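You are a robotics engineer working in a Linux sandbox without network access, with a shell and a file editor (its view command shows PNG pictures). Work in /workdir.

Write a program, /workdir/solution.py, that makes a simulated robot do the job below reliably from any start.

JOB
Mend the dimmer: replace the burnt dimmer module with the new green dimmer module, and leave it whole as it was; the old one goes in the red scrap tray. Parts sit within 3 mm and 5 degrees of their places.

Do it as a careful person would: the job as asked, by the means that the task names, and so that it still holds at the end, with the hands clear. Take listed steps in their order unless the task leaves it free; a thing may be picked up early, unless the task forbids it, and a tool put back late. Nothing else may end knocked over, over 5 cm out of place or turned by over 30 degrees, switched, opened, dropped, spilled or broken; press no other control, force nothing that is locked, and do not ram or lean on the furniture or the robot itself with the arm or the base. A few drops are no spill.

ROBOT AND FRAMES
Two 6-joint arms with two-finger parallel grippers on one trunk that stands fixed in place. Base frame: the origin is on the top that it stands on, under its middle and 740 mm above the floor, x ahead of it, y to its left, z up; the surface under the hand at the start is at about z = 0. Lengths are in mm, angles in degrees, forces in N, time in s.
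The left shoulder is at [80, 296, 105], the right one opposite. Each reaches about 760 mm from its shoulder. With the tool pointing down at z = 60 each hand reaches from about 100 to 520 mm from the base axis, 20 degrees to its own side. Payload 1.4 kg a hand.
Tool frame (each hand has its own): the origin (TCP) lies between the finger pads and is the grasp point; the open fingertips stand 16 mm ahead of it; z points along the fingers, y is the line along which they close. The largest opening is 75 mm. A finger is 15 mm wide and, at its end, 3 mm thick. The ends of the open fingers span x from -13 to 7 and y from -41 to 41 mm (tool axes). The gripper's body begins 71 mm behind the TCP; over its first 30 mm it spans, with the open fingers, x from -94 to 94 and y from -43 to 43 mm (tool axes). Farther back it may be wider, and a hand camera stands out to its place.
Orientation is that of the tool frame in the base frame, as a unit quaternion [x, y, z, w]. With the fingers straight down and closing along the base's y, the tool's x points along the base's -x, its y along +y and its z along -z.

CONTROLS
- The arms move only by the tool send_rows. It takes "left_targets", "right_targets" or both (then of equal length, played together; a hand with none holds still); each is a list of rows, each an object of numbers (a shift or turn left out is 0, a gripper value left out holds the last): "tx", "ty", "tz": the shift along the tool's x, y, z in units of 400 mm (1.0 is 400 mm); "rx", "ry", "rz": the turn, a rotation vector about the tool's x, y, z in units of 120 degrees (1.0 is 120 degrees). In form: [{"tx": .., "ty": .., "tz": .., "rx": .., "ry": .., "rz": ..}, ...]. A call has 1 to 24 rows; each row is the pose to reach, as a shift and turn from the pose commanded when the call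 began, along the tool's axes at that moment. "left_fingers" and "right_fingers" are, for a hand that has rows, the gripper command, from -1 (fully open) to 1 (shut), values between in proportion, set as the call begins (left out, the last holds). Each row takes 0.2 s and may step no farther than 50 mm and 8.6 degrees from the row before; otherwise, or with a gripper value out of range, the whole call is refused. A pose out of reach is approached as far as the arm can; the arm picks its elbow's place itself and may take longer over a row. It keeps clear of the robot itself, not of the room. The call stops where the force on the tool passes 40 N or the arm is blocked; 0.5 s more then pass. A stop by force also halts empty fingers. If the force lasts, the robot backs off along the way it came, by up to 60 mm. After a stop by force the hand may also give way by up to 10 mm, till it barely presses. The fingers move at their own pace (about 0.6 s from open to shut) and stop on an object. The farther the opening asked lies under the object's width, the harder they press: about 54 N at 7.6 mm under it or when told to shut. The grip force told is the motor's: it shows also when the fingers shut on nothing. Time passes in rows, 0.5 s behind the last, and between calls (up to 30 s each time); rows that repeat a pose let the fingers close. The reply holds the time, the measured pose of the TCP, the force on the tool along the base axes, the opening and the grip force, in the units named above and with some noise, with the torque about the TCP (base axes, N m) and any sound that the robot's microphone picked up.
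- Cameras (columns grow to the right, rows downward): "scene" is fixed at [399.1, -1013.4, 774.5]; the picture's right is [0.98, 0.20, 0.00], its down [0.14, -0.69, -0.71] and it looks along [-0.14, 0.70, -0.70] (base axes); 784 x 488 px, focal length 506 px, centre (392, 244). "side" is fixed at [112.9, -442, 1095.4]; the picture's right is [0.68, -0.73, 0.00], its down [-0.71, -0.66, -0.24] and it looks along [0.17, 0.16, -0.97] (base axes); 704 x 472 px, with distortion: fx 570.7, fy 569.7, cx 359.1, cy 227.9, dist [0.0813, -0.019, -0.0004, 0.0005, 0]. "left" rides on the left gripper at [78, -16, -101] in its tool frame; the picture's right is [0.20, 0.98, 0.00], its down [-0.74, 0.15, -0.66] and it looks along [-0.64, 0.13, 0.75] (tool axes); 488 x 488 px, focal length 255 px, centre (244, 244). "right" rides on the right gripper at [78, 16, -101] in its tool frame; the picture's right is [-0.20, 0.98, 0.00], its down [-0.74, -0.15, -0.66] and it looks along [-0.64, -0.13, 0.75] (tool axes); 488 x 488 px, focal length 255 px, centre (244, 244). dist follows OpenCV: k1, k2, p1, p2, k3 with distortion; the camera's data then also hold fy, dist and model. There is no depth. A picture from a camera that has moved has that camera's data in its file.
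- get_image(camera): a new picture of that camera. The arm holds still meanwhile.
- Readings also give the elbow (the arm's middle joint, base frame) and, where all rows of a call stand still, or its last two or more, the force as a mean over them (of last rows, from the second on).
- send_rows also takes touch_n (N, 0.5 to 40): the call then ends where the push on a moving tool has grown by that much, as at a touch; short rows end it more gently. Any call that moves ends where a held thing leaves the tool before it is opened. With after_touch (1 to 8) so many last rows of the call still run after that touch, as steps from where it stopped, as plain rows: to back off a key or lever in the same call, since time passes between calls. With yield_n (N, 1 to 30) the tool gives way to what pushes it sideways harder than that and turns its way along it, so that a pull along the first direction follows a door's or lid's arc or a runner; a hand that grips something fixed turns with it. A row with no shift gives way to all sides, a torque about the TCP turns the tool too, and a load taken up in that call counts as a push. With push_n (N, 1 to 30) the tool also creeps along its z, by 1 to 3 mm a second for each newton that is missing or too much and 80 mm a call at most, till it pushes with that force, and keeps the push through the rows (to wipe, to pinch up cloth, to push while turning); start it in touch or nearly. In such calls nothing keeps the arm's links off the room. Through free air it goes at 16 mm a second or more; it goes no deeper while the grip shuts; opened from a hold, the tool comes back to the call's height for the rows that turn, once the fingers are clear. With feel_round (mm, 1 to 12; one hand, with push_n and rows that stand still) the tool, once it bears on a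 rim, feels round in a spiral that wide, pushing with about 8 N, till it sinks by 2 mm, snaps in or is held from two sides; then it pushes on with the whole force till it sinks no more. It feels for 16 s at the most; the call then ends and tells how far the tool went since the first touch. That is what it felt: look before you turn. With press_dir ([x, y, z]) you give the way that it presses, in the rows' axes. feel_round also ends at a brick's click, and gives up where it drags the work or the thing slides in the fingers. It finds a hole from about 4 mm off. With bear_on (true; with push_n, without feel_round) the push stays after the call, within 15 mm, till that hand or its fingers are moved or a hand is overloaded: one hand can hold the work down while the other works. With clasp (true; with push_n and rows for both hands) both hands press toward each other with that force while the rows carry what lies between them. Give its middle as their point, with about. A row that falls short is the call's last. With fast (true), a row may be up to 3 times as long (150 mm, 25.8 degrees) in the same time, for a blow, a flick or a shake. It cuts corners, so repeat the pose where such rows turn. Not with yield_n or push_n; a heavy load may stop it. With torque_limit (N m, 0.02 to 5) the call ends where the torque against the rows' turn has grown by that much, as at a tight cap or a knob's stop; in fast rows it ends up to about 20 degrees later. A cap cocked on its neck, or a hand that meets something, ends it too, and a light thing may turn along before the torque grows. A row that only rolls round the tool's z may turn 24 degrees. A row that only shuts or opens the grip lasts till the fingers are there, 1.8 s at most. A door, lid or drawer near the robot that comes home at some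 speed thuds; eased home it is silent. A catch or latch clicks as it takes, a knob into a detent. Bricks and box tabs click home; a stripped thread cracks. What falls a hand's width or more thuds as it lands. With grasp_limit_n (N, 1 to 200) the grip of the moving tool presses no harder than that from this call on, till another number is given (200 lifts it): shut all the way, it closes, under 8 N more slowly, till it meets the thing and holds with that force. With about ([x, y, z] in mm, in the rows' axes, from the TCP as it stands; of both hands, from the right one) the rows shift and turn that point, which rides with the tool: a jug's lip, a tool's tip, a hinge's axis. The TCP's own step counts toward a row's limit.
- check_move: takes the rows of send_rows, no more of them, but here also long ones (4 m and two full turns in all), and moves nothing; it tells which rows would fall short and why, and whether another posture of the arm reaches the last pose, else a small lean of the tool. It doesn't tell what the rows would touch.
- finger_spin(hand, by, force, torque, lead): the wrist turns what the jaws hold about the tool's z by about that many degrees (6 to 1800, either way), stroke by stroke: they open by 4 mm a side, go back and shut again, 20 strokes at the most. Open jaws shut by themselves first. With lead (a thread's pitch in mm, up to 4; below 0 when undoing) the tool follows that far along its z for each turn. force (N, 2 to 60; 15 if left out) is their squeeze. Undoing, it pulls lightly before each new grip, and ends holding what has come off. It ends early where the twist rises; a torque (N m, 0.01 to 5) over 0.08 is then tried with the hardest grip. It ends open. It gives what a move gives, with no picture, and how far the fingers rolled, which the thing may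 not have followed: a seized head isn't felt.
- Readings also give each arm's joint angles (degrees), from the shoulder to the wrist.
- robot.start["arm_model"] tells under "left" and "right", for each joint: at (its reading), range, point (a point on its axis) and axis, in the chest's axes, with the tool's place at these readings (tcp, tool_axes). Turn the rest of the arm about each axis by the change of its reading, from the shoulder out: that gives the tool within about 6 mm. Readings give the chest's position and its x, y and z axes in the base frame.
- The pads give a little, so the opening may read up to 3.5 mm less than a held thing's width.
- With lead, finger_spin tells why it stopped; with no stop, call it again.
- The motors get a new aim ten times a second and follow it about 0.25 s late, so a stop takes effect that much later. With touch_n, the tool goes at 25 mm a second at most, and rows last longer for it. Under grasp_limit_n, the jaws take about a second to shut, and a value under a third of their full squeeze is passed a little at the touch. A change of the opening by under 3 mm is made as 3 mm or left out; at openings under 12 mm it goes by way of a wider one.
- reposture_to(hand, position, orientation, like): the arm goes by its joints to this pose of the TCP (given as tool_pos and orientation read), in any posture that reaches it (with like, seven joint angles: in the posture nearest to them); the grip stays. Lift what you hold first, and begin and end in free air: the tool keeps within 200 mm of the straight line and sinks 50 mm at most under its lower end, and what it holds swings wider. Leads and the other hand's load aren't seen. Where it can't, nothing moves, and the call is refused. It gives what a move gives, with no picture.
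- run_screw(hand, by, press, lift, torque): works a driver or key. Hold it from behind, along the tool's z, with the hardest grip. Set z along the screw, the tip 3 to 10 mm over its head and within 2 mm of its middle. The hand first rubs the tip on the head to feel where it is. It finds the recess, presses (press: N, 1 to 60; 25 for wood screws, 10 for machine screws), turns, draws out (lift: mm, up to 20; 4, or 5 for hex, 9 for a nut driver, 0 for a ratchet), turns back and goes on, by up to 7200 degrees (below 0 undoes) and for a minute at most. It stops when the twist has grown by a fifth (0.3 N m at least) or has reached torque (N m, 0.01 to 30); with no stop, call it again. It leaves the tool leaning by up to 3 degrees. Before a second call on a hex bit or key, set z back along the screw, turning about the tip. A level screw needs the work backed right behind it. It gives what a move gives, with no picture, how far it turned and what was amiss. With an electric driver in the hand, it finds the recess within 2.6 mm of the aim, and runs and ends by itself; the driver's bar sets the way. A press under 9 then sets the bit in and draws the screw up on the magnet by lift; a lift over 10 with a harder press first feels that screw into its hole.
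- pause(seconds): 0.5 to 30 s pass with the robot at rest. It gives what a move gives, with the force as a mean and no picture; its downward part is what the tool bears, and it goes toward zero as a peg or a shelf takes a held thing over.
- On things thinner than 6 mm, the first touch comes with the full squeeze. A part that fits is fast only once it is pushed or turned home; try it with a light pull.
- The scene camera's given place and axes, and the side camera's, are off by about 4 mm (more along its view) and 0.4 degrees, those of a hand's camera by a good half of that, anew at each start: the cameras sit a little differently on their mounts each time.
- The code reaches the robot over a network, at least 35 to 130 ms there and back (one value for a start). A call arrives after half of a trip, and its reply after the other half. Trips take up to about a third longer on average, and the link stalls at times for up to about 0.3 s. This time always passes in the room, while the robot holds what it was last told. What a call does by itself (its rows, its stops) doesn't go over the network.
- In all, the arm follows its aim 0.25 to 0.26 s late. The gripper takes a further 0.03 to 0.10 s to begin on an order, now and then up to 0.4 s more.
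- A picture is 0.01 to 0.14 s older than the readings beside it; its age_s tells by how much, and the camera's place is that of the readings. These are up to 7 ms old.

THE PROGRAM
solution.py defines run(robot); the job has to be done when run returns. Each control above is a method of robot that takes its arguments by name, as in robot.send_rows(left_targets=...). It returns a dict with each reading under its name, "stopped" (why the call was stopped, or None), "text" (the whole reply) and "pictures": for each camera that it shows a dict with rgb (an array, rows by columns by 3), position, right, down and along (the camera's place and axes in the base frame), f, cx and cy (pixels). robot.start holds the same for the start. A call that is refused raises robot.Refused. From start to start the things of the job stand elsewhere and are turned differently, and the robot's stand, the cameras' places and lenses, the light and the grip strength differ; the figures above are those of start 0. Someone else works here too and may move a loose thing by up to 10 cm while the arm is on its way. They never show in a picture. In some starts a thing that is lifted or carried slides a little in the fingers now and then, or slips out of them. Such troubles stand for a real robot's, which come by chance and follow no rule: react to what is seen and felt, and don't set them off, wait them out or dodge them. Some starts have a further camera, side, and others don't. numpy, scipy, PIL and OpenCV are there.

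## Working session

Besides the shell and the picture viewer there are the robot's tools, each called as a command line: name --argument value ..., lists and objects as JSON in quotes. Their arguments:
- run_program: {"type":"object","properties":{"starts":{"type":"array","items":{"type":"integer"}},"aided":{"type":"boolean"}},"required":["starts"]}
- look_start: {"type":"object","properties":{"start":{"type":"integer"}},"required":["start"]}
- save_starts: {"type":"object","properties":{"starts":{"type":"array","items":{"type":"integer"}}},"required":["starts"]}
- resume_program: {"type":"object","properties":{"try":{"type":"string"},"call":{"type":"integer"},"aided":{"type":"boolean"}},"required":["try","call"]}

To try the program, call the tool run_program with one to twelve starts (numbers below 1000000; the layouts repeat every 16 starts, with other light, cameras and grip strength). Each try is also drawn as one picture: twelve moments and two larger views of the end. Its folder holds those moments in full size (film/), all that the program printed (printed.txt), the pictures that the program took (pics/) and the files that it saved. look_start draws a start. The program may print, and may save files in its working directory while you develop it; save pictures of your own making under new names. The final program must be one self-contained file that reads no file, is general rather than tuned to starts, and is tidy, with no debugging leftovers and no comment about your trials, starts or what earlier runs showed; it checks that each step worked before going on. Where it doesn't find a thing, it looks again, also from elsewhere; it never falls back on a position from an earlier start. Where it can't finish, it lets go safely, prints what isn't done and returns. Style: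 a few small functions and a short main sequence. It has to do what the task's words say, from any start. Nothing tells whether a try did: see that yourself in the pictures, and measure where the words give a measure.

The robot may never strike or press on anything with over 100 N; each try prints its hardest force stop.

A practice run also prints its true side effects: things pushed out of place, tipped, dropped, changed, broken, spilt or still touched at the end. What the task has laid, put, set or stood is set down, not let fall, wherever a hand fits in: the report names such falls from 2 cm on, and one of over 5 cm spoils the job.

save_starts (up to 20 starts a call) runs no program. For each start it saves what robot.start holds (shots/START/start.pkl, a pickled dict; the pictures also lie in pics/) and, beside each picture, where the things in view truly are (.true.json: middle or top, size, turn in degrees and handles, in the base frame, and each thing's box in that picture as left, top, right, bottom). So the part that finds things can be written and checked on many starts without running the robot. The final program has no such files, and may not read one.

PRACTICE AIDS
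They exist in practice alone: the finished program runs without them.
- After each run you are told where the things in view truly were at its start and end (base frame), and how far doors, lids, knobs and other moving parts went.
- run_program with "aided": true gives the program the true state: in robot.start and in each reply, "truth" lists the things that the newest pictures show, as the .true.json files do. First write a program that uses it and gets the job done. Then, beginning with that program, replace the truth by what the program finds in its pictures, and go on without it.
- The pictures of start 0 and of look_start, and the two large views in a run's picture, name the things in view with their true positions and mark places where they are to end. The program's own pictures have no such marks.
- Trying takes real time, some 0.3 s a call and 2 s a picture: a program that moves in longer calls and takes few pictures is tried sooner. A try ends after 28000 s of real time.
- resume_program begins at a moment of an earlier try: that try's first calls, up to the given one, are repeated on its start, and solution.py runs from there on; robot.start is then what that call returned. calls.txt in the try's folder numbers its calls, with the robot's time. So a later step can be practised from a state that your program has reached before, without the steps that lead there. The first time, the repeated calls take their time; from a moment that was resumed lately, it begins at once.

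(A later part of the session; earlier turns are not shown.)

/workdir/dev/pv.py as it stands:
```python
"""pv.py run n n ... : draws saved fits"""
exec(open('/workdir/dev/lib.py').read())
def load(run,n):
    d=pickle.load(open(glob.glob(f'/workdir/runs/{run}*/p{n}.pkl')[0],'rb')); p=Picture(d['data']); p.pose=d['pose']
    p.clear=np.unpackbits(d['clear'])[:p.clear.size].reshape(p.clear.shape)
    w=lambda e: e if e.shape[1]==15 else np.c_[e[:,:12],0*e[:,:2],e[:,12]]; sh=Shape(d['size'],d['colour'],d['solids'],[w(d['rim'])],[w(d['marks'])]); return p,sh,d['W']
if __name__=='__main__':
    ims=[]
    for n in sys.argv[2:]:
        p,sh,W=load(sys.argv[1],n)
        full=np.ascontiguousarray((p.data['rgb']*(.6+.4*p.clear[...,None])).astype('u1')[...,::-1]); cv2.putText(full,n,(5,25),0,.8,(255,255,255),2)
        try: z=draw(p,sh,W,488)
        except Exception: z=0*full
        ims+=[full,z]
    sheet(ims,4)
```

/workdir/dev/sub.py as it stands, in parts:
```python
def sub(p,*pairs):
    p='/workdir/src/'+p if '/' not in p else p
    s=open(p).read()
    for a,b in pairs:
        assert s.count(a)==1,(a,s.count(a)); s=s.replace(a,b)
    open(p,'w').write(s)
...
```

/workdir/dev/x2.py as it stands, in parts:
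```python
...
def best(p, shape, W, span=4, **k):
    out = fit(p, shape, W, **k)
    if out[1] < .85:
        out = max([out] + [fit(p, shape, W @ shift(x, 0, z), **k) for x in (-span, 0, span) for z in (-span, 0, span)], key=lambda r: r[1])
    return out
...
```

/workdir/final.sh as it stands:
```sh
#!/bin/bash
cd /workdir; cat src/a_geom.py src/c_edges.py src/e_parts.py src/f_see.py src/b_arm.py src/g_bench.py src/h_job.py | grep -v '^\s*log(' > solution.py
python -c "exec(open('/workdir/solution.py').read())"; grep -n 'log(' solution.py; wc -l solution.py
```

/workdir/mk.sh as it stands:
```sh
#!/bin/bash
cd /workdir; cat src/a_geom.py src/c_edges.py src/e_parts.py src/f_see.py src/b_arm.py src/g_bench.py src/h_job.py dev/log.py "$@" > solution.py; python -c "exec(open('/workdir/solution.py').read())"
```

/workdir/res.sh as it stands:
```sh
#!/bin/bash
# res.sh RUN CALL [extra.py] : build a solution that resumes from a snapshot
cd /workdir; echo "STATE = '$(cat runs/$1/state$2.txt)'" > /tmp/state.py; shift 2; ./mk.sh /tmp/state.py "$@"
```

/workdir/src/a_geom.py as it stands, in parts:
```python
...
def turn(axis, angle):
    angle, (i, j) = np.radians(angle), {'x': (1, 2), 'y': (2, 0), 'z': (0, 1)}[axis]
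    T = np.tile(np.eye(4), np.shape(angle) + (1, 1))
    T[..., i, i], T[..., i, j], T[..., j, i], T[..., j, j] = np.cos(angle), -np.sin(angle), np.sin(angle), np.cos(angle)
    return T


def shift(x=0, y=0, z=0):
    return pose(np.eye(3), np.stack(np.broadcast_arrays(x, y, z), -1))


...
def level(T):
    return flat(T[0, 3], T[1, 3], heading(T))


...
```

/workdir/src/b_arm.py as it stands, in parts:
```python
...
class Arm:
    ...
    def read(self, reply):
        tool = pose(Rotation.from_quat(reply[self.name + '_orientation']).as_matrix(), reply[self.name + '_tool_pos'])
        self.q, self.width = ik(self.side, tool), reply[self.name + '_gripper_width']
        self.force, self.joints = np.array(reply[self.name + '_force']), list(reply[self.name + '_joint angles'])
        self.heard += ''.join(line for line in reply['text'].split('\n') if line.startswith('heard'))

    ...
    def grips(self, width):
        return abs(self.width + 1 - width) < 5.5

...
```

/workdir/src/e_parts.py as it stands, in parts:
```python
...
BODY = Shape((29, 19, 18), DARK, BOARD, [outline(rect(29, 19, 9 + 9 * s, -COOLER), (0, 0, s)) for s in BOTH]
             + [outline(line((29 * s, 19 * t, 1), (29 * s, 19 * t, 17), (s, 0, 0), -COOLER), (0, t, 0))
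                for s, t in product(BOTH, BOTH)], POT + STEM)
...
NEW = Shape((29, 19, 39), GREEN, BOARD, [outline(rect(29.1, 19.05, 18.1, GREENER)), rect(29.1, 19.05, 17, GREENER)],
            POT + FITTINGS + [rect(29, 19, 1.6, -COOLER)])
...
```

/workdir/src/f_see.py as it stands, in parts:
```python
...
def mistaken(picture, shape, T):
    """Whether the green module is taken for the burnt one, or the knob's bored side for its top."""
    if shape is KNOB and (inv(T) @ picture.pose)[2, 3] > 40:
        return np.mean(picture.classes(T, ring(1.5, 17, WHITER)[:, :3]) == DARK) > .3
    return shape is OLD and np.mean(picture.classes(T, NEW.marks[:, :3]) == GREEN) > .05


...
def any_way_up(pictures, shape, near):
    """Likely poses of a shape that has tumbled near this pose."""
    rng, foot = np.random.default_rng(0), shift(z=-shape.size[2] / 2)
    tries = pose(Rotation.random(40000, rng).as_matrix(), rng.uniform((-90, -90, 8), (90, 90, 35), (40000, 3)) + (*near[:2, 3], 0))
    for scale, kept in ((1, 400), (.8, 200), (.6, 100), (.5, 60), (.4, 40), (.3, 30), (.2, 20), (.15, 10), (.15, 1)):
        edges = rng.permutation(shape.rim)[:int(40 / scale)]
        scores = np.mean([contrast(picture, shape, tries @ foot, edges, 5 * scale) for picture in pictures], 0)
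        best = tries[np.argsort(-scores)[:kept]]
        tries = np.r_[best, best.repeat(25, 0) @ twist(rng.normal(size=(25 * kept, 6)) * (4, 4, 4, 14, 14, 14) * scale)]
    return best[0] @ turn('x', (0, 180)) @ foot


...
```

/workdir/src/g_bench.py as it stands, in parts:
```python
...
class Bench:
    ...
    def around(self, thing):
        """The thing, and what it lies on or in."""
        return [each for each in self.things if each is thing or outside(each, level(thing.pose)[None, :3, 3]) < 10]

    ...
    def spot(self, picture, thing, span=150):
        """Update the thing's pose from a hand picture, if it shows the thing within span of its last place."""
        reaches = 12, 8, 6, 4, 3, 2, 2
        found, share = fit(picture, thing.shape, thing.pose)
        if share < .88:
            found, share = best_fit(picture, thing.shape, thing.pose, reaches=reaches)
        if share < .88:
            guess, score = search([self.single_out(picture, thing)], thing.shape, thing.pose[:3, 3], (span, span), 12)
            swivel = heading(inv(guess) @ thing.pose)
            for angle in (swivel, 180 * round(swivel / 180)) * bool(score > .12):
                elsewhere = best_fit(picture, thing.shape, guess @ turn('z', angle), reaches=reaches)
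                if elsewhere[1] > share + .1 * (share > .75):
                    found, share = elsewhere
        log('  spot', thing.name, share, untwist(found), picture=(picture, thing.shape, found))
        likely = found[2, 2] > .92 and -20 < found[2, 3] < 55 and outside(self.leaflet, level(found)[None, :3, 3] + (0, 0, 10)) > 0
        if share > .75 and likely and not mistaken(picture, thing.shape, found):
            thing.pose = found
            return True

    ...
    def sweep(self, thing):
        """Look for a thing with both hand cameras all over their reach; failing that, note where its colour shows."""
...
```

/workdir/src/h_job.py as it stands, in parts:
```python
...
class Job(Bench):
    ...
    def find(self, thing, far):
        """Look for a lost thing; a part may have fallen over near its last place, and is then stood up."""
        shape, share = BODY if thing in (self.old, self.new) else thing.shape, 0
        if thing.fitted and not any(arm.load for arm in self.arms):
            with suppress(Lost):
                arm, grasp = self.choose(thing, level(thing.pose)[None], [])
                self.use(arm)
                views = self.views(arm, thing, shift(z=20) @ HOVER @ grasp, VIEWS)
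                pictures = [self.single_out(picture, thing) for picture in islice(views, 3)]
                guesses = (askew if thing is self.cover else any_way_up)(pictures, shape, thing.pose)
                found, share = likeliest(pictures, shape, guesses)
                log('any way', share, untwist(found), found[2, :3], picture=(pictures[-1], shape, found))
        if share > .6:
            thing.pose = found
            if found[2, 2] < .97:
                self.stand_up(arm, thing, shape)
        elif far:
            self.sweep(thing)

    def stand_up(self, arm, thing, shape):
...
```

```bash
cd /workdir; sed -n 57,82p runs/071_start456/log.txt | cut -c1-200; echo; sed -n 42,99p runs/071_start457/log.txt | cut -c1-170 | sed 's/| green module[^|]*//; s/| burnt.*//'; echo; sed -n 198,270p runs/071_start453/log.txt | cut -c1-150 | sed 's/| cover.*//'
```

```text
trouble: FORCED DROP off knob [-5. 24. -0. -2. -7.  1.]
    at call 60
      true: base [ 233 -151    6] y-120 t0 | green module [ 398 -437   20] y120 t0 | cover [ 233 -151   21] y-120 t0 | knob [ 252 -160   42] y-119 t0 | burnt module [ 234 -151   24] y-120 t0
  travel right spread 20 least 17.48 ends 17.48 high 0.0 
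choose knob [(35, 'left'), (25, 'left'), (-22, 'left'), (63, 'right'), (43, 'right'), (28, 'right'), (-19, 'right')] 
  travel left spread 20 least 24.81 ends 25.32 high 0.0 
  travel right spread 20 least 11.0 ends 11.0 high 0.0 
  spot knob 0.96 [ 257.87 -158.51   33.57   -0.29   -0.53 -118.29] [p8]
      true: base [ 233 -151    6] y-120 t0 | green module [ 398 -437   20] y120 t0 | cover [ 233 -151   21] y-120 t0 | knob [ 252 -160   42] y-119 t0 | burnt module [ 234 -151   24] y-120 t0
  offset 0.94 [ -0.21  -0.88  41.08 179.67  -0.54   0.3 ] [ 0.1 -0.1  0.9] [p9]
      true: base [ 233 -151    6] y-120 t0 | green module [ 398 -437   20] y120 t0 | cover [ 233 -151   21] y-120 t0 | knob [ 252 -160   42] y-119 t0 | burnt module [ 234 -151   24] y-120 t0
    miss [ 0.21 -0.87 -1.93  0.33 -0.19 -0.34] 
take knob right 36.2 [ 0.47  3.17  1.48 -0.79 -0.12  0.48] 
  held knob 0.12 [ 5.63 -2.4  31.55] [  6.08   2.15 -14.11  -0.1   -9.03   0.12] [p10]
      true: base [ 237 -150   41] y-116 t2 | green module [ 398 -437   20] y120 t0 | cover [ 237 -150   55] y-116 t2 | knob [ 253 -157   77] y-123 t1 | burnt module [ 237 -150   60] y-116 t2
trouble: the knob is not clearly seen in the fingers
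    at call 78
      true: base [ 237 -150   41] y-116 t2 | green module [ 398 -437   20] y120 t0 | cover [ 237 -150   55] y-116 t2 | knob [ 253 -157   77] y-123 t1 | burnt module [ 237 -150   60] y-116 t2
park knob 64.34 29.59 [ 330. -240.    0.   -0.   -0. -120.] 
  travel right spread 0 least 19.89 ends 35.0 high 0.0 
trouble: something lies under the knob
    at call 81
      true: base [ 312 -230    6] y-121 t0 | green module [ 398 -437   20] y120 t0 | cover [ 312 -230   21] y-121 t0 | knob [ 328 -237   42] y-125 t0 | burnt module [ 311 -230   25] y-121 t2
park knob 65.57 27.51 [ 420. -240.    0.   -0.   -0. -120.] 
  travel right spread 20 least 35.0 ends 35.0 high 0.0 
trouble: something lies under the knob

trouble: FORCED DROP off knob [ 7.  1.  0.  7.  7. -4.]
    at call 42
      true: base [207 -42   6] y-50 t0 | cover [207 -42  21] y-50 t0 | knob [110  37   9] y-96 t0 
choose knob [(63, 'left'), (43, 'left'), (28, 'left'), (-19, 'left'), (60, 'right'), (60, 'right'), (40, 'right'), (25, 'right'), (-22, 'right')] 
  travel right spread 20 least 23.2 ends 23.2 high 0.0 
  travel left spread 20 least 11.0 ends 11.0 high 0.0 
  spot knob 0.3 [ 157.74  -14.11  -23.62    0.37    0.17 -159.69] [p6]
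      true: base [207 -42   6] y-50 t0 | cover [207 -42  21] y-50 t0 | knob [110  37   9] y-96 t0 
  travel left spread 20 least 8.47 ends 8.47 high 0.0 
  spot knob 0.24 [149.77  -9.62  14.64  -0.06   0.08 127.81] [p7]
      true: base [207 -42   6] y-50 t0 | cover [207 -42  21] y-50 t0 | knob [110  37   9] y-96 t0 
  travel left spread 20 least 13.65 ends 14.1 high 0.0 
  spot knob 0.25 [179.55   8.86 -16.92  -0.53   0.06 127.81] [p8]
      true: base [207 -42   6] y-50 t0 | cover [207 -42  21] y-50 t0 | knob [110  37   9] y-96 t0 
  travel left spread 20 least 12.67 ends 12.86 high 0.0 
  spot knob 0.37 [159.68 -10.01 -16.7   -0.34   0.24  95.22] [p9]
      true: base [207 -42   6] y-50 t0 | cover [207 -42  21] y-50 t0 | knob [110  37   9] y-96 t0 
  travel left spread 20 least 45.88 ends 45.88 high 0.0 
  spot knob 0.28 [181.34   9.48   9.71  -0.16  -0.04 127.81] [p10]
      true: base [207 -42   6] y-50 t0 | cover [207 -42  21] y-50 t0 | knob [110  37   9] y-96 t0 
  travel left spread 20 least 26.31 ends 29.35 high 0.0 
  spot knob 0.7 [ 49.02  38.71 -21.14  -0.2    0.08 127.81] [p11]
      true: base [207 -42   6] y-50 t0 | cover [207 -42  21] y-50 t0 | knob [57 52  9] y-97 t0 
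trouble: the knob is not to be seen
    at call 61
      true: base [207 -42   6] y-50 t0 | cover [207 -42  21] y-50 t0 | knob [57 52  9] y-97 t0 
choose knob [(33, 'left'), (17, 'left'), (9, 'left'), (-47, 'left'), (33, 'right'), (28, 'right'), (9, 'right'), (8, 'right'), (-43, 'right')] 
  travel left spread 20 least 29.99 ends 29.99 high 0.0 
  travel right spread 20 least 29.41 ends 29.41 high 0.0 
  travel right spread 20 least 27.43 ends 27.43 high 0.0 
  travel right spread 20 least 31.0 ends 31.0 high 0.0 
any way 0.29 [221.85 -98.99   7.13 -43.41  57.97  11.02] [-0.82 -0.48  0.3 ] [p12]
      true: base [207 -42   6] y-50 t0 | cover [207 -42  21] y-50 t0 | knob [57 52  9] y-97 t0 
  travel right spread 20 least 30.27 ends 30.27 high 0.0 
  spot knob 0.23 [161.77 -12.98 -14.69  -0.13  -0.38 117.63] [p13]
      true: base [207 -42   6] y-50 t0 | cover [207 -42  21] y-50 t0 | knob [57 52  9] y-97 t0 
  travel right spread 20 least 29.59 ends 29.59 high 0.0 
  travel left spread 20 least 29.93 ends 29.93 high 0.0 
  spot knob 0.27 [174.46  13.48   3.21   0.02   0.04 127.81] [p14]
      true: base [207 -42   6] y-50 t0 | cover [207 -42  21] y-50 t0 | knob [57 52  9] y-97 t0 
  travel left spread 20 least 29.99 ends 29.99 high 0.0 
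  travel right spread 20 least 29.39 ends 29.39 high 0.0 
  spot knob 1.0 [ 51.85  40.76   0.61   0.83  -0.55 127.81] [p15]
      true: base [207 -42   6] y-50 t0 | cover [207 -42  21] y-50 t0 | knob [57 52  9] y-97 t0 
trouble: the knob is not to be seen
    at call 86
      true: base [207 -42   6] y-50 t0 | cover [207 -42  21] y-50 t0 | knob [57 52  9] y-97 t0 
  travel right spread 20 least 29.59 ends 29.59 high 0.0 
  travel left spread 20 least 29.82 ends 29.82 high 0.0 
  spot knob 1.0 [ 55.17  49.93   2.66   0.23   0.1  127.82] [p16]
      true: base [207 -42   6] y-50 t0 | cover [207 -42  21] y-50 t0 | knob [57 52  9] y-97 t0 
trouble: the knob is not to be seen
    at call 91
      true: base [207 -42   6] y-50 t0 | cover [207 -42  21] y-50 t0 | knob [57 52  9] y-97 t0 
  travel left spread 20 least 33.46 ends 33.46 high 0.0 
  spot knob 1.0 [ 55.72  50.51   3.46   1.03  -0.09 127.82] [p17]
      true: base [207 -42   6] y-50 t0 | cover [207 -42  21] y-50 t0 | knob [57 52  9] y-97 t0 
trouble: the knob is not to be seen

trouble: FORCED DROP on new module [-5. -6.  0. -4.  0.  5.]
    at call 197
      true: base [267  25   6] y-60 t0 | green module [264  28  31] y127 t10 
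choose new module [(70, 'left'), (44, 'left'), (32, 'left'), (-11, 'left'), (61, 'right'), (72, 'right'), (57, 'right'), (33, 'right'), (-2, 'right')]
  travel right spread 20 least 19.0 ends 19.0 high 0.0 
  spot new module 0.69 [262.09  32.84  12.53  -2.95   8.32 -53.04] [p32]
      true: base [267  25   6] y-60 t0 | green module [264  28  31] y127 t10 
  travel right spread 20 least 16.04 ends 16.04 high 0.0 
  spot new module 0.76 [263.38  30.27  12.81  -2.86   7.67 -52.49] [p33]
      true: base [267  25   6] y-60 t0 | green module [264  28  31] y127 t10 
  learn right 35.8 [ 2.84  3.04 12.81 -5.89  5.27  2.77] [-0.31  0.35  0.   -0.7   1.73 -1.81] 
  travel right spread 20 least 18.14 ends 18.14 high 0.0 
  offset 0.69 [  2.85  -2.79  49.22 179.57   0.38  -0.38] [ 0.7 -0.9  0.5] [p34]
      true: base [267  25   6] y-60 t0 | green module [264  28  31] y127 t10 
  spot new module 0.73 [260.93  33.12  11.86  -2.37   9.52 -52.83] [p35]
      true: base [267  25   6] y-60 t0 | green module [264  28  31] y127 t10 
trouble: the new module does not lie as expected
    at call 207
      true: base [267  25   6] y-60 t0 | green module [264  28  31] y127 t10 
choose new module [(36, 'left'), (9, 'left'), (-2, 'left'), (-44, 'left'), (34, 'right'), (32, 'right'), (33, 'right'), (-8, 'right'), (-39, 'right')]
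  travel right spread 20 least 26.51 ends 26.51 high 0.0 
  travel left spread 20 least 29.62 ends 29.62 high 0.0 
  travel left spread 20 least 32.21 ends 32.84 high 0.0 
  travel left spread 20 least 33.34 ends 35.32 high 0.0 
any way 0.68 [ 266.14   28.65   29.9   -65.12 -145.04  -21.65] [ 0.41  0.1  -0.91] [p36]
      true: base [267  25   6] y-60 t0 | green module [264  28  31] y127 t10 
  travel left spread 20 least 33.68 ends 33.68 high 0.0 
stand up 0 0.0 0.0 -155.63 -35.0 -75.0 0.58 [-1.46  4.43 -3.7 ] [p37]
      true: base [267  25   6] y-60 t0 | green module [264  28  31] y127 t10 
  width 37.1 [-3.24 -0.57  0.24  0.3  -0.76  0.39] 
park new module -4.71 -16.69 [450. 180.   0.   0.   0.  90.] 
  travel left spread 20 least 12.9 ends 12.9 high 74.24 
  lower [-0.82  0.24  4.57] [0.3 0.1 2.1] 
  lower [-0.75 -0.64  4.22] [1.4 1.7 2.6] 
  lower [-1.06 -0.97  3.81] [-0.1  1.7  4.2] 
choose new module [(72, 'left'), (42, 'left'), (0, 'left'), (53, 'left'), (36, 'left'), (4, 'left'), (-12, 'right')] 
  travel left spread 12 least 25.79 ends 25.79 high 0.0 
  spot new module 0.14 [455.99 216.65 -31.42  -0.4   -1.61 179.9 ] [p38]
      true: base [271  19   6] y-51 t0 | green module [449 187  29] y-90 t90 
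  travel left spread 20 least 8.07 ends 8.07 high 0.0 
  spot new module 0.15 [312.38 225.9   -1.45  -0.41   0.5   90.88] [p39]
      true: base [271  19   6] y-51 t0 | green module [449 187  29] y-90 t90 
  travel left spread 20 least 6.07 ends 6.09 high 0.0 
  spot new module 0.2 [ 471.29  206.64  -16.77    0.26    1.94 -179.92] [p40]
      true: base [271  19   6] y-51 t0 | green module [449 187  29] y-90 t90 
  travel left spread 20 least 24.44 ends 24.44 high 0.0 
  spot new module 0.59 [443.65 172.52 -21.75   3.78   0.16   0.7 ] [p41]
      true: base [271  19   6] y-51 t0 | green module [449 187  29] y-90 t90 
  travel left spread 20 least 37.31 ends 41.42 high 0.0 
  spot new module 0.16 [ 465.28  202.64  -25.88   -0.58   -0.18 -179.57] [p42]
      true: base [271  19   6] y-51 t0 | green module [449 187  29] y-90 t90 
  travel left spread 20 least 41.58 ends 41.58 high 0.0 
  spot new module 0.47 [ 450.31  173.19   -3.37   -0.15    6.12 -179.23] [p43]
      true: base [271  19   6] y-51 t0 | green module [449 187  29] y-90 t90 
  travel left spread 20 least 14.59 ends 14.59 high 0.0 
  spot new module 0.19 [451.7  182.01  19.36   0.6   -1.65  89.6 ] [p44]
      true: base [271  19   6] y-51 t0 | green module [449 187  29] y-90 t90 
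trouble: the new module is not to be seen
    at call 248
      true: base [271  19   6] y-51 t0 | green module [449 187  29] y-90 t90 
choose new module [(86, 'left'), (-3, 'left'), (-14, 'left'), (78, 'left'), (40, 'left'), (9, 'left'), (-60, 'right')] 
  travel left spread 20 least 14.84 ends 14.84 high 0.0 
  travel left spread 20 least 41.08 ends 41.08 high 0.0 
  travel left spread 20 least 41.36 ends 41.36 high 0.0 
any way 0.51 [449.1  169.    10.62 -51.44 -68.59 -82.49] [0.95 0.22 0.23] [p45]
      true: base [271  19   6] y-51 t0 | green module [449 187  29] y-90 t90 
  travel left spread 20 least 44.86 ends 44.86 high 0.0 
  spot new module 0.36 [485.01 181.44 -33.55  -0.75   0.13  12.32] [p46]
      true: base [271  19   6] y-51 t0 | green module [449 187  29] y-90 t90 
  travel left spread 20 least 44.39 ends 44.86 high 0.0 
  spot new module 0.36 [476.37 172.58 -32.21   0.3   -1.28 135.66] [p47]
      true: base [271  19   6] y-51 t0 | green module [449 187  29] y-90 t90 
  travel left spread 20 least 33.25 ends 33.25 high 0.0 
```

```bash
cd /workdir; python dev/pv.py 071_start453 32 35 36 37 45 41; grep -h '^take ' runs/0[4-7]*/log.txt | awk '{n=$2; w=($2=="knob"||$2=="cover"||$2=="dimmer")?$4:$5; print n, int(w*2)/2}' | sort | uniq -c | awk '{printf "%s:%s(%s) ", $2,$3,$1} END{print ""}'; grep -h '  width' runs/0*/log.txt | awk '{print int($2)}' | sort -n | uniq -c | tr '\n' ' '
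```

```text
burnt:36.5(6) burnt:37(137) burnt:52.5(1) cover:57.5(1) cover:58(279) cover:58.5(6) dimmer:58(262) dimmer:58.5(2) knob:30(8) knob:30.5(153) knob:31(109) knob:36(1) new:36.5(4) new:37(158) new:37.5(2) 
      2 0       1 3       3 28       1 29       8 30       1 31       1 37       4 57       6 58       2 62 
```

View /workdir/v/m.png

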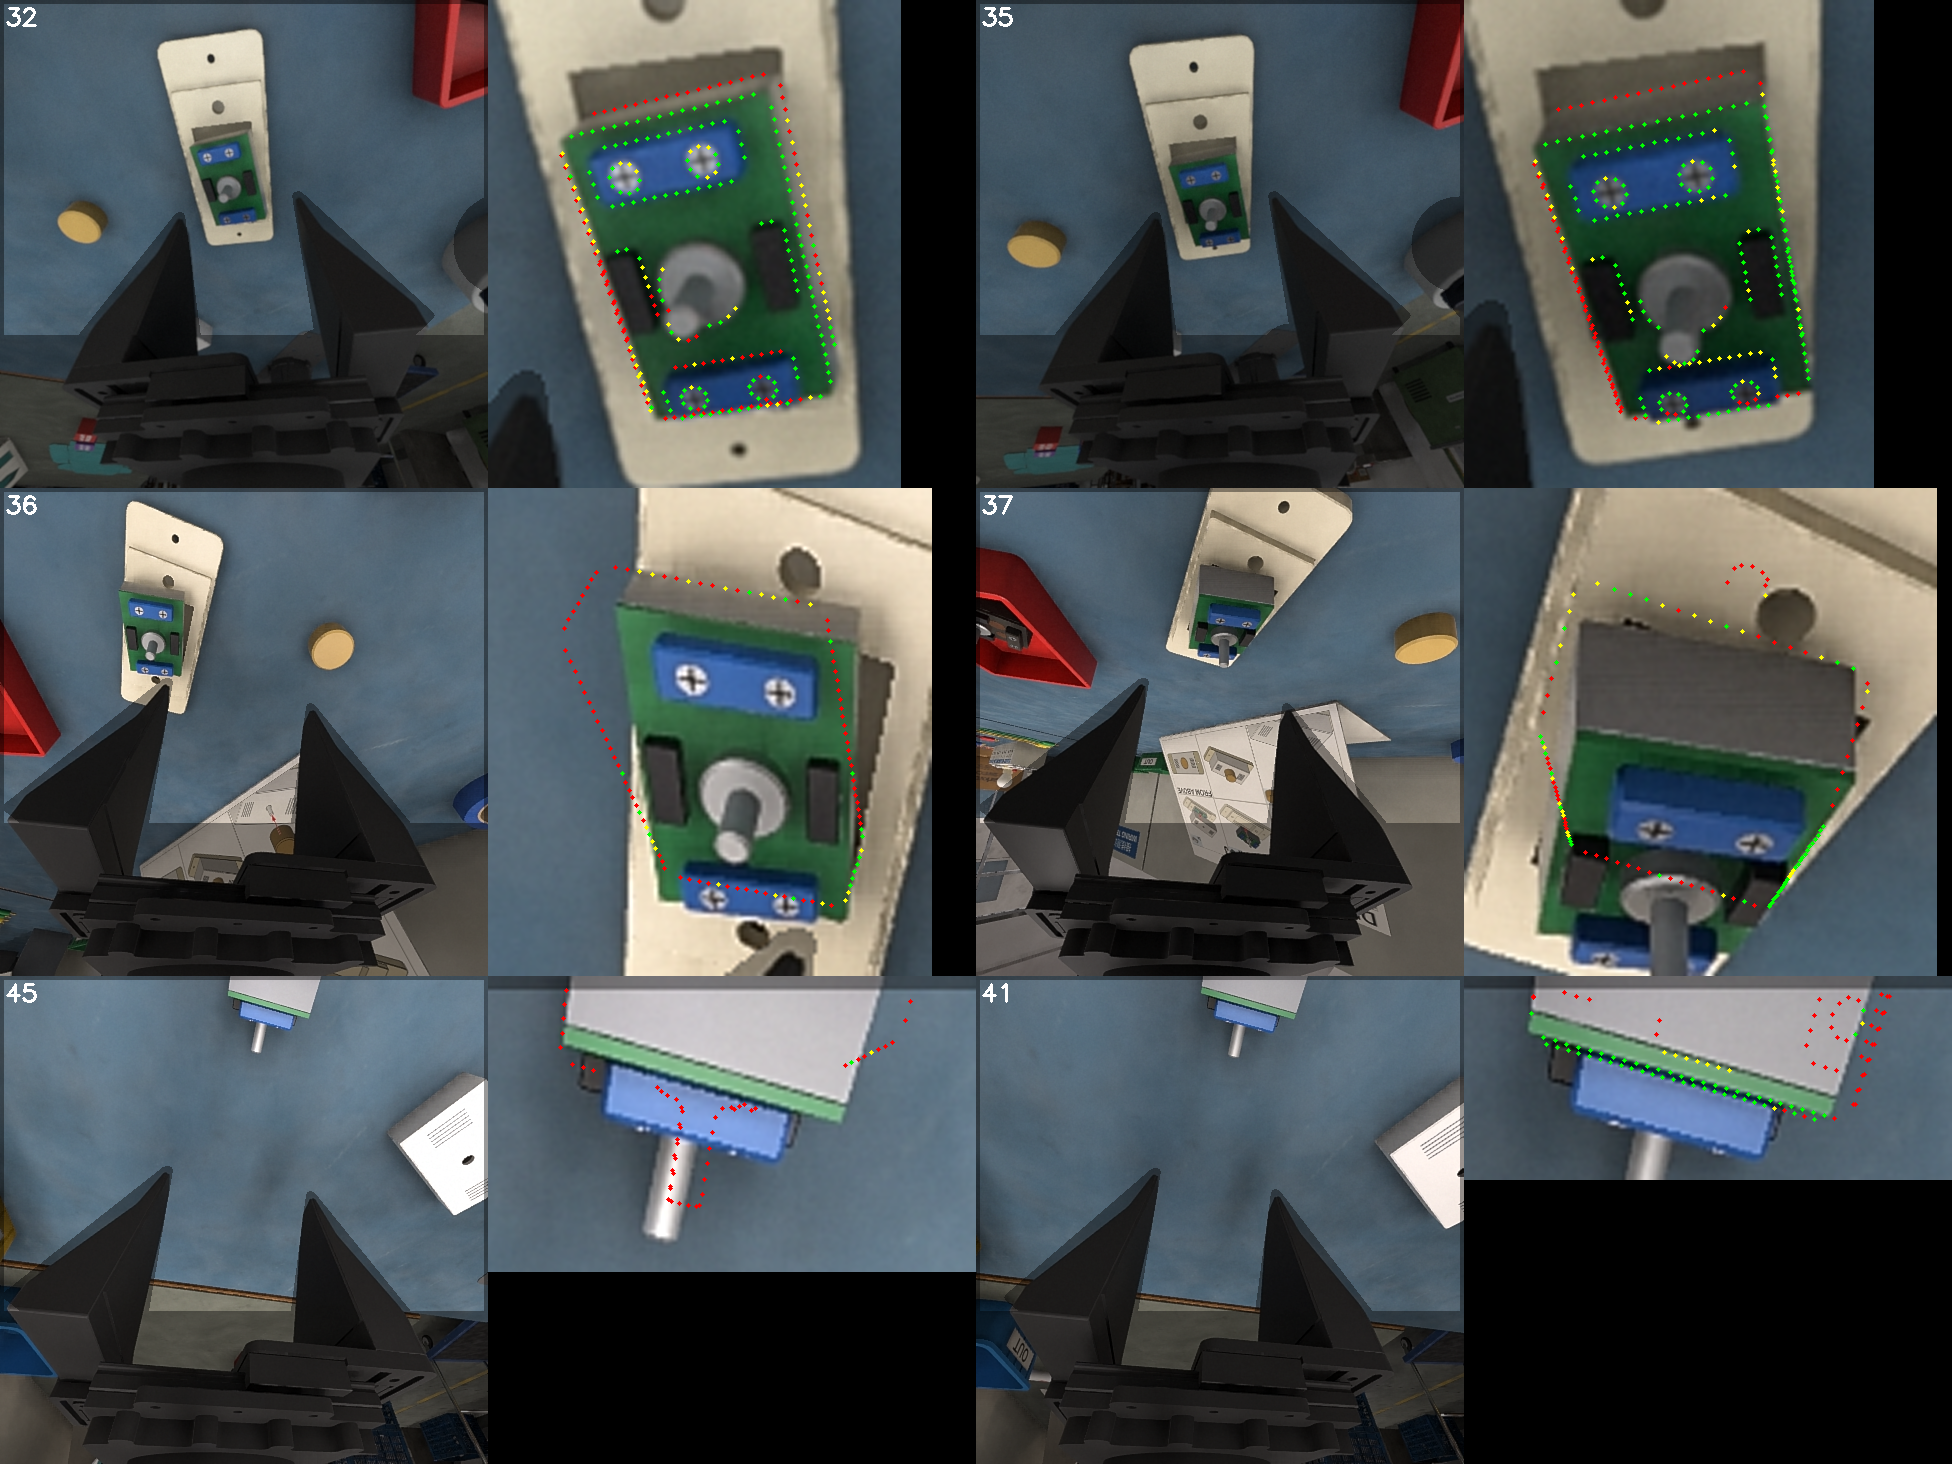

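```bash
cd /workdir; cat dev/sub.py; python - <<'E'
exec(open('/workdir/dev/sub.py').read())
sub('b_arm', ("        return abs(self.width + 1 - width) < 5.5", "        return -6.5 < self.width - width < .07 * width"))
sub('f_see', ("    return best[0] @ turn('x', (0, 180)) @ foot",
 "    middles = best[0], shift(z=best[0, 2, 3]) @ level(best[0])\n    return [near] + [middle @ turn('x', angle) @ foot for middle in middles for angle in (0, 180)]"))
sub('g_bench', ("        if share > .75 and likely and not mistaken(picture, thing.shape, found):",
 "        enough = .62 if thing.shape is NEW and len(self.around(thing)) > 1 else .75    # its rim is faint against the base\n        if share > enough and likely and not mistaken(picture, thing.shape, found):"))
sub('h_job', ("""        elif far:
            self.sweep(thing)
""", """        elif far:
            self.sweep(thing)
"""), ("""        shape, share = BODY if thing in (self.old, self.new) else thing.shape, 0
""", """        shape, share = BODY if thing in (self.old, self.new) else thing.shape, 0
        if thing is self.knob:    # being round, it may as well be taken from another side
            thing.pose = thing.pose @ turn('z', 70)
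"""))
E
cat /tmp/rec.py /tmp/mt.py; ls runs/071_start45[0367]/state*
```

```text
def sub(p,*pairs):
    p='/workdir/src/'+p if '/' not in p else p
    s=open(p).read()
    for a,b in pairs:
        assert s.count(a)==1,(a,s.count(a)); s=s.replace(a,b)
    open(p,'w').write(s)
def part(p,a,b):
    s=open('/workdir/src/'+p).read(); return s[s.index(a):s.index(b)]
RECOVER = True
MAX_TROUBLES = 6
runs/071_start450/state10.txt
runs/071_start450/state109.txt
runs/071_start450/state139.txt
runs/071_start450/state162.txt
runs/071_start450/state2.txt
runs/071_start450/state201.txt
runs/071_start450/state213.txt
runs/071_start450/state238.txt
runs/071_start450/state242.txt
runs/071_start450/state265.txt
runs/071_start450/state297.txt
runs/071_start450/state308.txt
runs/071_start450/state340.txt
runs/071_start450/state375.txt
runs/071_start450/state413.txt
runs/071_start450/state452.txt
runs/071_start450/state491.txt
runs/071_start450/state530.txt
runs/071_start450/state545.txt
runs/071_start450/state62.txt
runs/071_start450/state81.txt
runs/071_start453/state116.txt
runs/071_start453/state152.txt
runs/071_start453/state174.txt
runs/071_start453/state179.txt
runs/071_start453/state197.txt
runs/071_start453/state2.txt
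runs/071_start453/state207.txt
runs/071_start453/state248.txt
runs/071_start453/state328.txt
runs/071_start453/state397.txt
runs/071_start453/state467.txt
runs/071_start453/state537.txt
runs/071_start453/state6.txt
runs/071_start453/state65.txt
runs/071_start453/state98.txt
runs/071_start456/state101.txt
runs/071_start456/state106.txt
runs/071_start456/state11.txt
runs/071_start456/state111.txt
runs/071_start456/state116.txt
runs/071_start456/state121.txt
runs/071_start456/state127.txt
runs/071_start456/state132.txt
runs/071_start456/state137.txt
runs/071_start456/state2.txt
runs/071_start456/state60.txt
runs/071_start456/state78.txt
runs/071_start456/state81.txt
runs/071_start456/state86.txt
runs/071_start456/state91.txt
runs/071_start456/state96.txt
runs/071_start457/state101.txt
runs/071_start457/state103.txt
runs/071_start457/state105.txt
runs/071_start457/state107.txt
runs/071_start457/state2.txt
runs/071_start457/state42.txt
runs/071_start457/state61.txt
runs/071_start457/state7.txt
runs/071_start457/state86.txt
runs/071_start457/state91.txt
runs/071_start457/state93.txt
runs/071_start457/state95.txt
runs/071_start457/state97.txt
runs/071_start457/state99.txtTraceback (most recent call last):
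  File "<stdin>", line 2, in <module>
  File "<string>", line 3, in sub
FileNotFoundError: [Errno 2] No such file or directory: '/workdir/src/b_arm'
```

```bash
cd /workdir; python - <<'E'
exec(open('/workdir/dev/sub.py').read())
sub('b_arm.py', ("        return abs(self.width + 1 - width) < 5.5", "        return -6.5 < self.width - width < .07 * width"))
sub('f_see.py', ("    return best[0] @ turn('x', (0, 180)) @ foot",
 "    middles = best[0], shift(z=best[0, 2, 3]) @ level(best[0])\n    return [near] + [middle @ turn('x', angle) @ foot for middle in middles for angle in (0, 180)]"))
sub('g_bench.py', ("        if share > .75 and likely and not mistaken(picture, thing.shape, found):",
 "        enough = .62 if thing.shape is NEW and len(self.around(thing)) > 1 else .75    # its rim is faint against the base\n        if share > enough and likely and not mistaken(picture, thing.shape, found):"))
sub('h_job.py', ("""        shape, share = BODY if thing in (self.old, self.new) else thing.shape, 0
""", """        shape, share = BODY if thing in (self.old, self.new) else thing.shape, 0
        if thing is self.knob:    # being round, it may as well be taken from another side
            thing.pose = thing.pose @ turn('z', 70)
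"""))
E
./res.sh 071_start450 297 /tmp/mt.py
```

```text
(no output)
```

resume_program --try "071_start450" --call 297 --aided true

```text
start 450: the program ran to its end; ended at 841 s after 146 calls; force stops 0; side effects: none; picture: runs/072_start450/film.png
truly, at the start (base frame, mm): dimmer base middle [284.0, 252.0, 6.0], turned -55.0 degrees; green dimmer module middle [100.0, 54.0, 20.0], turned 103.0 degrees; dimmer cover middle [284.0, 252.0, 21.0], turned -55.0 degrees; dimmer knob middle [284.0, 252.0, 43.0], turned -55.0 degrees; red scrap tray top [503.0, 394.0, 4.0], turned -135.0 degrees; scrap tray middle [503.0, 394.0, 15.0], turned -135.0 degrees; leaflet middle [551.0, -27.0, 133.0], turned -150.0 degrees; bench bin middle [274.0, -458.0, 30.0], turned -133.0 degrees
truly, at the end (base frame, mm): dimmer base middle [283.0, 251.0, 6.0], turned -54.0 degrees; green dimmer module middle [284.0, 251.0, 24.0], turned 126.0 degrees; dimmer cover middle [283.0, 251.0, 21.0], turned -54.0 degrees; dimmer knob middle [283.0, 251.0, 43.0], turned -62.0 degrees; burnt dimmer module middle [498.0, 380.0, 24.0], turned 105.0 degrees; red scrap tray top [503.0, 394.0, 4.0], turned -135.0 degrees; bench bin middle [274.0, -458.0, 30.0], turned -133.0 degrees; scrap tray middle [503.0, 394.0, 15.0], turned -135.0 degrees; leaflet middle [551.0, -27.0, 133.0], turned -150.0 degrees
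L24 fit the knob | trouble: the knob is not to be seen
L60 fit the knob | trouble: the knob does not lie as expected
calls 443 clock 841.4
```

```bash
cd /workdir; grep -n 'enough\|turn(.z., 70)\|07 \* width\|middles' src/*.py | cut -c1-150; ./res.sh 071_start453 197 /tmp/rec.py /tmp/mt.py
```

```text
src/b_arm.py:189:        return -6.5 < self.width - width < .07 * width
src/f_see.py:168:    middles = best[0], shift(z=best[0, 2, 3]) @ level(best[0])
src/f_see.py:169:    return [near] + [middle @ turn('x', angle) @ foot for middle in middles for angle in (0, 180)]
src/g_bench.py:226:        enough = .62 if thing.shape is NEW and len(self.around(thing)) > 1 else .75    # its rim is faint against the base
src/g_bench.py:227:        if share > enough and likely and not mistaken(picture, thing.shape, found):
src/h_job.py:374:            thing.pose = thing.pose @ turn('z', 70)
```

resume_program --try "071_start453" --call 197 --aided true

```text
start 453: the program ran to its end; ended at 632 s after 123 calls; force stops 1, the hardest at 45 N; side effects: none; picture: runs/073_start453/film.png
truly, at the start (base frame, mm): dimmer base middle [264.0, -342.0, 6.0], turned -26.0 degrees; green dimmer module middle [351.0, -526.0, 20.0], turned -93.0 degrees; dimmer cover middle [264.0, -342.0, 21.0], turned -26.0 degrees; dimmer knob middle [264.0, -342.0, 43.0], turned -26.0 degrees; red scrap tray top [182.0, -141.0, 4.0], turned -46.0 degrees; leaflet middle [578.0, -161.0, 133.0], turned -82.0 degrees; scrap tray middle [182.0, -141.0, 15.0], turned -46.0 degrees; masking tape middle [698.0, 190.0, 13.0], turned -6.0 degrees; bench bin middle [718.0, 370.0, 30.0], turned -92.0 degrees
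truly, at the end (base frame, mm): dimmer base middle [265.0, -334.0, 6.0], turned -27.0 degrees; green dimmer module middle [265.0, -334.0, 24.0], turned 153.0 degrees; dimmer cover middle [265.0, -334.0, 21.0], turned -27.0 degrees; dimmer knob middle [265.0, -334.0, 43.0], turned -29.0 degrees; burnt dimmer module middle [167.0, -128.0, 24.0], turned 14.0 degrees; red scrap tray top [182.0, -141.0, 4.0], turned -46.0 degrees
calls 320 clock 631.5
```

```bash
cd /workdir; ./res.sh 071_start456 60 /tmp/rec.py /tmp/mt.py
```

```text
(no output)
```

resume_program --try "071_start456" --call 60 --aided true

```text
start 456: the program ran to its end; ended at 411 s after 144 calls; force stops 0; side effects: none; picture: runs/074_start456/film.png
truly, at the start (base frame, mm): dimmer base middle [337.0, -217.0, 6.0], turned -112.0 degrees; green dimmer module middle [398.0, -437.0, 20.0], turned 120.0 degrees; dimmer cover middle [337.0, -217.0, 21.0], turned -112.0 degrees; dimmer knob middle [337.0, -217.0, 43.0], turned -112.0 degrees; red scrap tray top [183.0, 23.0, 4.0], turned -32.0 degrees; masking tape middle [359.0, 274.0, 13.0], turned 39.0 degrees; bench bin middle [246.0, 416.0, 30.0], turned -47.0 degrees; leaflet middle [567.0, -46.0, 133.0], turned -48.0 degrees; scrap tray middle [183.0, 23.0, 15.0], turned -32.0 degrees
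truly, at the end (base frame, mm): dimmer base middle [237.0, -153.0, 6.0], turned -119.0 degrees; green dimmer module middle [398.0, -437.0, 20.0], turned 120.0 degrees; dimmer cover middle [292.0, -334.0, 13.0], turned -120.0 degrees; dimmer knob middle [348.0, -212.0, 9.0], turned 164.0 degrees; burnt dimmer module middle [234.0, -152.0, 28.0], turned -117.0 degrees; red scrap tray top [183.0, 23.0, 4.0], turned -32.0 degrees; scrap tray middle [183.0, 23.0, 15.0], turned -32.0 degrees; masking tape middle [359.0, 274.0, 13.0], turned 39.0 degrees; bench bin middle [246.0, 416.0, 30.0], turned -47.0 degrees; leaflet middle [567.0, -46.0, 133.0], turned -48.0 degrees
stopped early
L13 take the knob off | trouble: the knob does not lie as expected
L50 take the cover off | trouble: the holding hand is not on the base's ear
L94 put the burnt module in the tray | trouble: the dimmer does not lie as expected
L111 put the burnt module in the tray | trouble: the dimmer does not lie as expected
L128 put the burnt module in the tray | trouble: the dimmer does not lie as expected
L150 put the burnt module in the tray | trouble: the dimmer does not lie as expected
calls 204 clock 411.1
```

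```bash
cd /workdir; ./res.sh 071_start457 42 /tmp/rec.py /tmp/mt.py
```

```text
(no output)
```

resume_program --try "071_start457" --call 42 --aided true

```text
start 457: the program ran to its end; ended at 279 s after 100 calls; force stops 0; side effects: none; picture: runs/075_start457/film.png
truly, at the start (base frame, mm): dimmer base middle [207.0, -42.0, 6.0], turned -50.0 degrees; green dimmer module middle [289.0, -404.0, 20.0], turned -138.0 degrees; dimmer cover middle [207.0, -42.0, 21.0], turned -50.0 degrees; dimmer knob middle [207.0, -42.0, 43.0], turned -50.0 degrees; red scrap tray top [211.0, 200.0, 4.0], turned -125.0 degrees; scrap tray middle [211.0, 200.0, 15.0], turned -125.0 degrees; leaflet middle [495.0, -50.0, 133.0], turned -90.0 degrees; masking tape middle [648.0, 290.0, 13.0], turned -6.0 degrees; bench bin middle [668.0, 470.0, 30.0], turned -92.0 degrees; bench bin middle [668.0, -530.0, 30.0], turned -88.0 degrees
truly, at the end (base frame, mm): dimmer base middle [207.0, -42.0, 6.0], turned -50.0 degrees; green dimmer module middle [289.0, -404.0, 20.0], turned -138.0 degrees; dimmer cover middle [207.0, -42.0, 21.0], turned -50.0 degrees; dimmer knob middle [57.0, 52.0, 9.0], turned -97.0 degrees; burnt dimmer module middle [207.0, -42.0, 24.0], turned -50.0 degrees; red scrap tray top [211.0, 200.0, 4.0], turned -125.0 degrees; scrap tray middle [211.0, 200.0, 15.0], turned -125.0 degrees; leaflet middle [495.0, -50.0, 133.0], turned -90.0 degrees
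stopped early
L23 take the knob off | trouble: the knob is not to be seen
L44 take the knob off | trouble: the knob is not to be seen
L59 take the knob off | trouble: the right arm fell short
L70 take the knob off | trouble: the right arm fell short
L80 take the knob off | trouble: the right arm fell short
L90 take the knob off | trouble: the right arm fell short
calls 142 clock 278.7
```

```bash
cd /workdir; sed -n 50,112p runs/074_start456/log.txt | cut -c1-210 | sed 's/| green module[^|]*//; s/| knob[^|]*//'; echo ======; sed -n 44,72p runs/075_start457/log.txt | cut -c1-170 | grep -v true:
```

```text
trouble: the holding hand is not on the base's ear
    at call 121
      true: base [ 237 -153    6] y-118 t0 | cover [ 237 -153   21] y-118 t0 | burnt module [ 237 -153   24] y-118 t0
station right 3000 2.18 1.21 [ 150. -120.  -60.] False [-0.64  0.   -0.77] 
station left 3000 22.0 28.0 [ 241.41 -150.46 -119.81] True [ 0.64  0.   -0.77] 
  travel left spread 20 least 25.01 ends 25.01 high 0.0 
  travel left spread 20 least 29.63 ends 29.63 high 0.0 
  spot dimmer 0.87 [ 240.68 -150.52    0.82    0.25   -0.03 -119.96] [p8]
      true: base [ 237 -153    6] y-118 t0 | cover [ 237 -153   21] y-118 t0 | burnt module [ 237 -153   24] y-118 t0
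  learn left 0.04 [ 0.42 -0.6   0.82  0.12  0.17 -0.15] [-0.12  0.11  0.   -0.88  0.02  0.17] 
  offset 0.92 [ -70.52   -1.21   41.51 -118.8    91.2   -43.42] [0.6 0.2 0.6] [p9]
      true: base [ 237 -153    6] y-118 t0 | cover [ 237 -153   21] y-118 t0 | burnt module [ 237 -153   24] y-118 t0
    miss [-1.1  -0.59 -0.74 -0.09 -0.08 -0.01] 
  spot dimmer 0.75 [ 238.02 -148.38  -12.95    2.9     2.3  -119.53] [p10]
      true: base [ 237 -153    6] y-118 t0 | cover [ 237 -153   21] y-118 t0 | burnt module [ 237 -153   24] y-118 t0
hold [-1.78  1.33  0.51  2.25  1.07  0.33] [-0.8  2.4 28.8] 
choose cover [(-42, 'right'), (43, 'right'), (28, 'right'), (-12, 'right')] 
  travel right spread 20 least 29.25 ends 29.25 high 0.0 
  spot dimmer 0.99 [ 242.08 -149.67    0.23   -0.21    1.4  -118.81] [p11]
      true: base [ 237 -153    6] y-118 t0 | cover [ 237 -153   21] y-118 t0 | burnt module [ 237 -153   24] y-118 t0
  learn right 1.01 [-0.88  4.17  0.23 -1.09  0.44  0.76] [ 0.9  -0.52  0.   -1.92 -0.68  1.13] 
  offset 0.96 [ -8.45  -1.28  50.13 176.93  -0.42 -30.6 ] [ 0.7 -0.8  0.9] [p12]
      true: base [ 237 -153    6] y-118 t0 | cover [ 237 -153   21] y-118 t0 | burnt module [ 237 -153   24] y-118 t0
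    miss [-0.55 -1.26 -2.87  0.39 -0.37 -0.34] 
take cover right 58.2 [-0.65 -0.03  0.23  0.46 -0.08  0.34] 
      !! 148 send_rows ['heard: pop'] None
  pull 8 [ 2.36 -0.35  9.04] [ 1.1  0.8 -1.4] [ 0.3  0.9 28.1] heard: pop 
  held cover 0.82 [21.56 -0.53 33.51] [  0.06   0.63 -17.86   0.43   0.8    0.42] 
park cover 60.41 32.0 [ 300. -330.    0.   -0.   -0. -120.] 
  travel right spread 20 least -5.32 ends -4.63 high 0.0 
  lower [-0.22 -1.8   3.38] [-0.1  0.   1. ] 
  lower [-0.6  -1.5   0.38] [ 0.5 -0.4  6.1] 
  lower [-0.59 -1.5   0.18] [ 1.1 -1.  11.4] 
STEP put the burnt module in the tray  call 158 t 319.4
choose burnt module [(53, 'left'), (48, 'left'), (35, 'left'), (63, 'right'), (56, 'right'), (51, 'right'), (38, 'right')] 
  travel left spread 20 least 15.71 ends 15.71 high 0.0 
  travel right spread 20 least 31.4 ends 31.4 high 0.0 
  spot dimmer 0.82 [ 241.87 -153.02    1.93   -1.74    1.61 -119.15] [p13]
      true: base [ 237 -153    6] y-119 t0 | cover [ 292 -334   13] y-120 t0 | burnt module [ 234 -152   28] y-117 t15
  learn right 1.96 [ 2.42  0.8   1.93 -1.88 -0.56 -0.45] [ 1.19 -0.54  0.   -2.34 -1.14  1.47] 
  offset 0.73 [  0.95  -0.45  55.26 179.88  -0.03   0.29] [ 0.1 -0.7  0.6] [p14]
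      true: base [ 237 -153    6] y-119 t0 | cover [ 292 -334   13] y-120 t0 | burnt module [ 234 -152   28] y-117 t15
  spot dimmer 0.75 [ 243.78 -150.73    0.29    3.84   -5.95 -118.98] [p15]
      true: base [ 237 -153    6] y-119 t0 | cover [ 292 -334   13] y-120 t0 | burnt module [ 234 -152   28] y-117 t15
trouble: the dimmer does not lie as expected
    at call 168
      true: base [ 237 -153    6] y-119 t0 | cover [ 292 -334   13] y-120 t0 | burnt module [ 234 -152   28] y-117 t15
choose burnt module [(53, 'left'), (48, 'left'), (35, 'left'), (63, 'right'), (56, 'right'), (51, 'right'), (38, 'right')] 
  travel right spread 20 least 29.48 ends 29.48 high 0.0 
  spot dimmer 0.82 [ 245.25 -151.29   -0.01    3.85   -5.57 -118.99] [p16]
      true: base [ 237 -153    6] y-119 t0 | cover [ 292 -334   13] y-120 t0 | burnt module [ 234 -152   28] y-117 t15
  learn right 15.41 [-1.04  0.77 -0.01  5.6   0.41  0.1 ] [ 1.19 -0.54  0.   -2.34 -1.14  1.47] 
  offset 0.54 [ -0.47  -1.19  55.36 179.59   0.05  -0.05] [-0.2 -0.1  0. ] [p17]
      true: base [ 237 -153    6] y-119 t0 | cover [ 292 -334   13] y-120 t0 | burnt module [ 234 -152   28] y-117 t15
  spot dimmer 0.85 [ 244.5  -150.47    0.54    0.43    0.11 -119.17] [p18]
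      true: base [ 237 -153    6] y-119 t0 | cover [ 292 -334   13] y-120 t0 | burnt module [ 234 -152   28] y-117 t15
    miss [ 0.42 -6.13 -2.65 -5.09  0.09  0.  ] 
  offset 0.72 [  0.71  -0.44  54.85 179.93  -0.35   0.75] [ 0.9 -0.3  0.7] [p19]
      true: base [ 237 -153    6] y-119 t0 | cover [ 292 -334   13] y-120 t0 | burnt module [ 234 -152   28] y-117 t15
  spot dimmer 0.73 [ 244.3  -150.7    -0.35    4.7    -6.83 -118.9 ] [p20]
      true: base [ 237 -153    6] y-119 t0 | cover [ 292 -334   13] y-120 t0 | burnt module [ 234 -152   28] y-117 t15
trouble: the dimmer does not lie as expected
    at call 179
======
trouble: the knob is not to be seen
    at call 88
  travel right spread 20 least 29.59 ends 29.59 high 0.0 
  travel left spread 20 least 29.76 ends 29.76 high 0.0 
  spot knob 1.0 [ 55.11  50.18   2.39  -0.22  -0.08 -92.19] [p10]
choose knob [(-27, 'right')] 
  travel left spread 20 least 29.99 ends 29.99 high 0.0 
  travel right spread 20 least -9.08 ends -9.08 high 0.0 
  spot knob 1.0 [ 62.97  47.29   7.48  -0.39   0.21 -92.19] [p11]
      !! 100 send_rows ["right hand out of reach, approached as far as the arm can: row 12 (row 12: the arm would meet the robot's body; short by 3.0 mm and 0.0 degrees)"
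      !! 102 send_rows ["right hand out of reach, approached as far as the arm can: row 1 (row 1: the arm would meet the robot's body; short by 7.0 mm and 1.0 degrees)"] 
      !! 104 send_rows ["right hand out of reach, approached as far as the arm can: row 1 (row 1: the arm would meet the robot's body; short by 11.0 mm and 1.0 degrees)"]
trouble: the right arm fell short
    at call 105
choose knob [(-30, 'right')] 
  travel left spread 20 least 15.29 ends 15.29 high 0.0 
  travel right spread 20 least -9.67 ends -9.67 high 0.0 
  spot knob 1.0 [ 62.6   47.14   7.41  -0.61   0.39 -92.19] [p12]
      !! 113 send_rows ["right hand out of reach, approached as far as the arm can: row 11 (row 11: the arm would meet the robot's body; short by 3.0 mm and 0.0 degrees)"
      !! 115 send_rows ["right hand out of reach, approached as far as the arm can: row 1 (row 1: the arm would meet the robot's body; short by 7.0 mm and 1.0 degrees)"] 
      !! 117 send_rows ["right hand out of reach, approached as far as the arm can: row 1 (row 1: the arm would meet the robot's body; short by 11.0 mm and 1.0 degrees)"]
trouble: the right arm fell short
    at call 118
```

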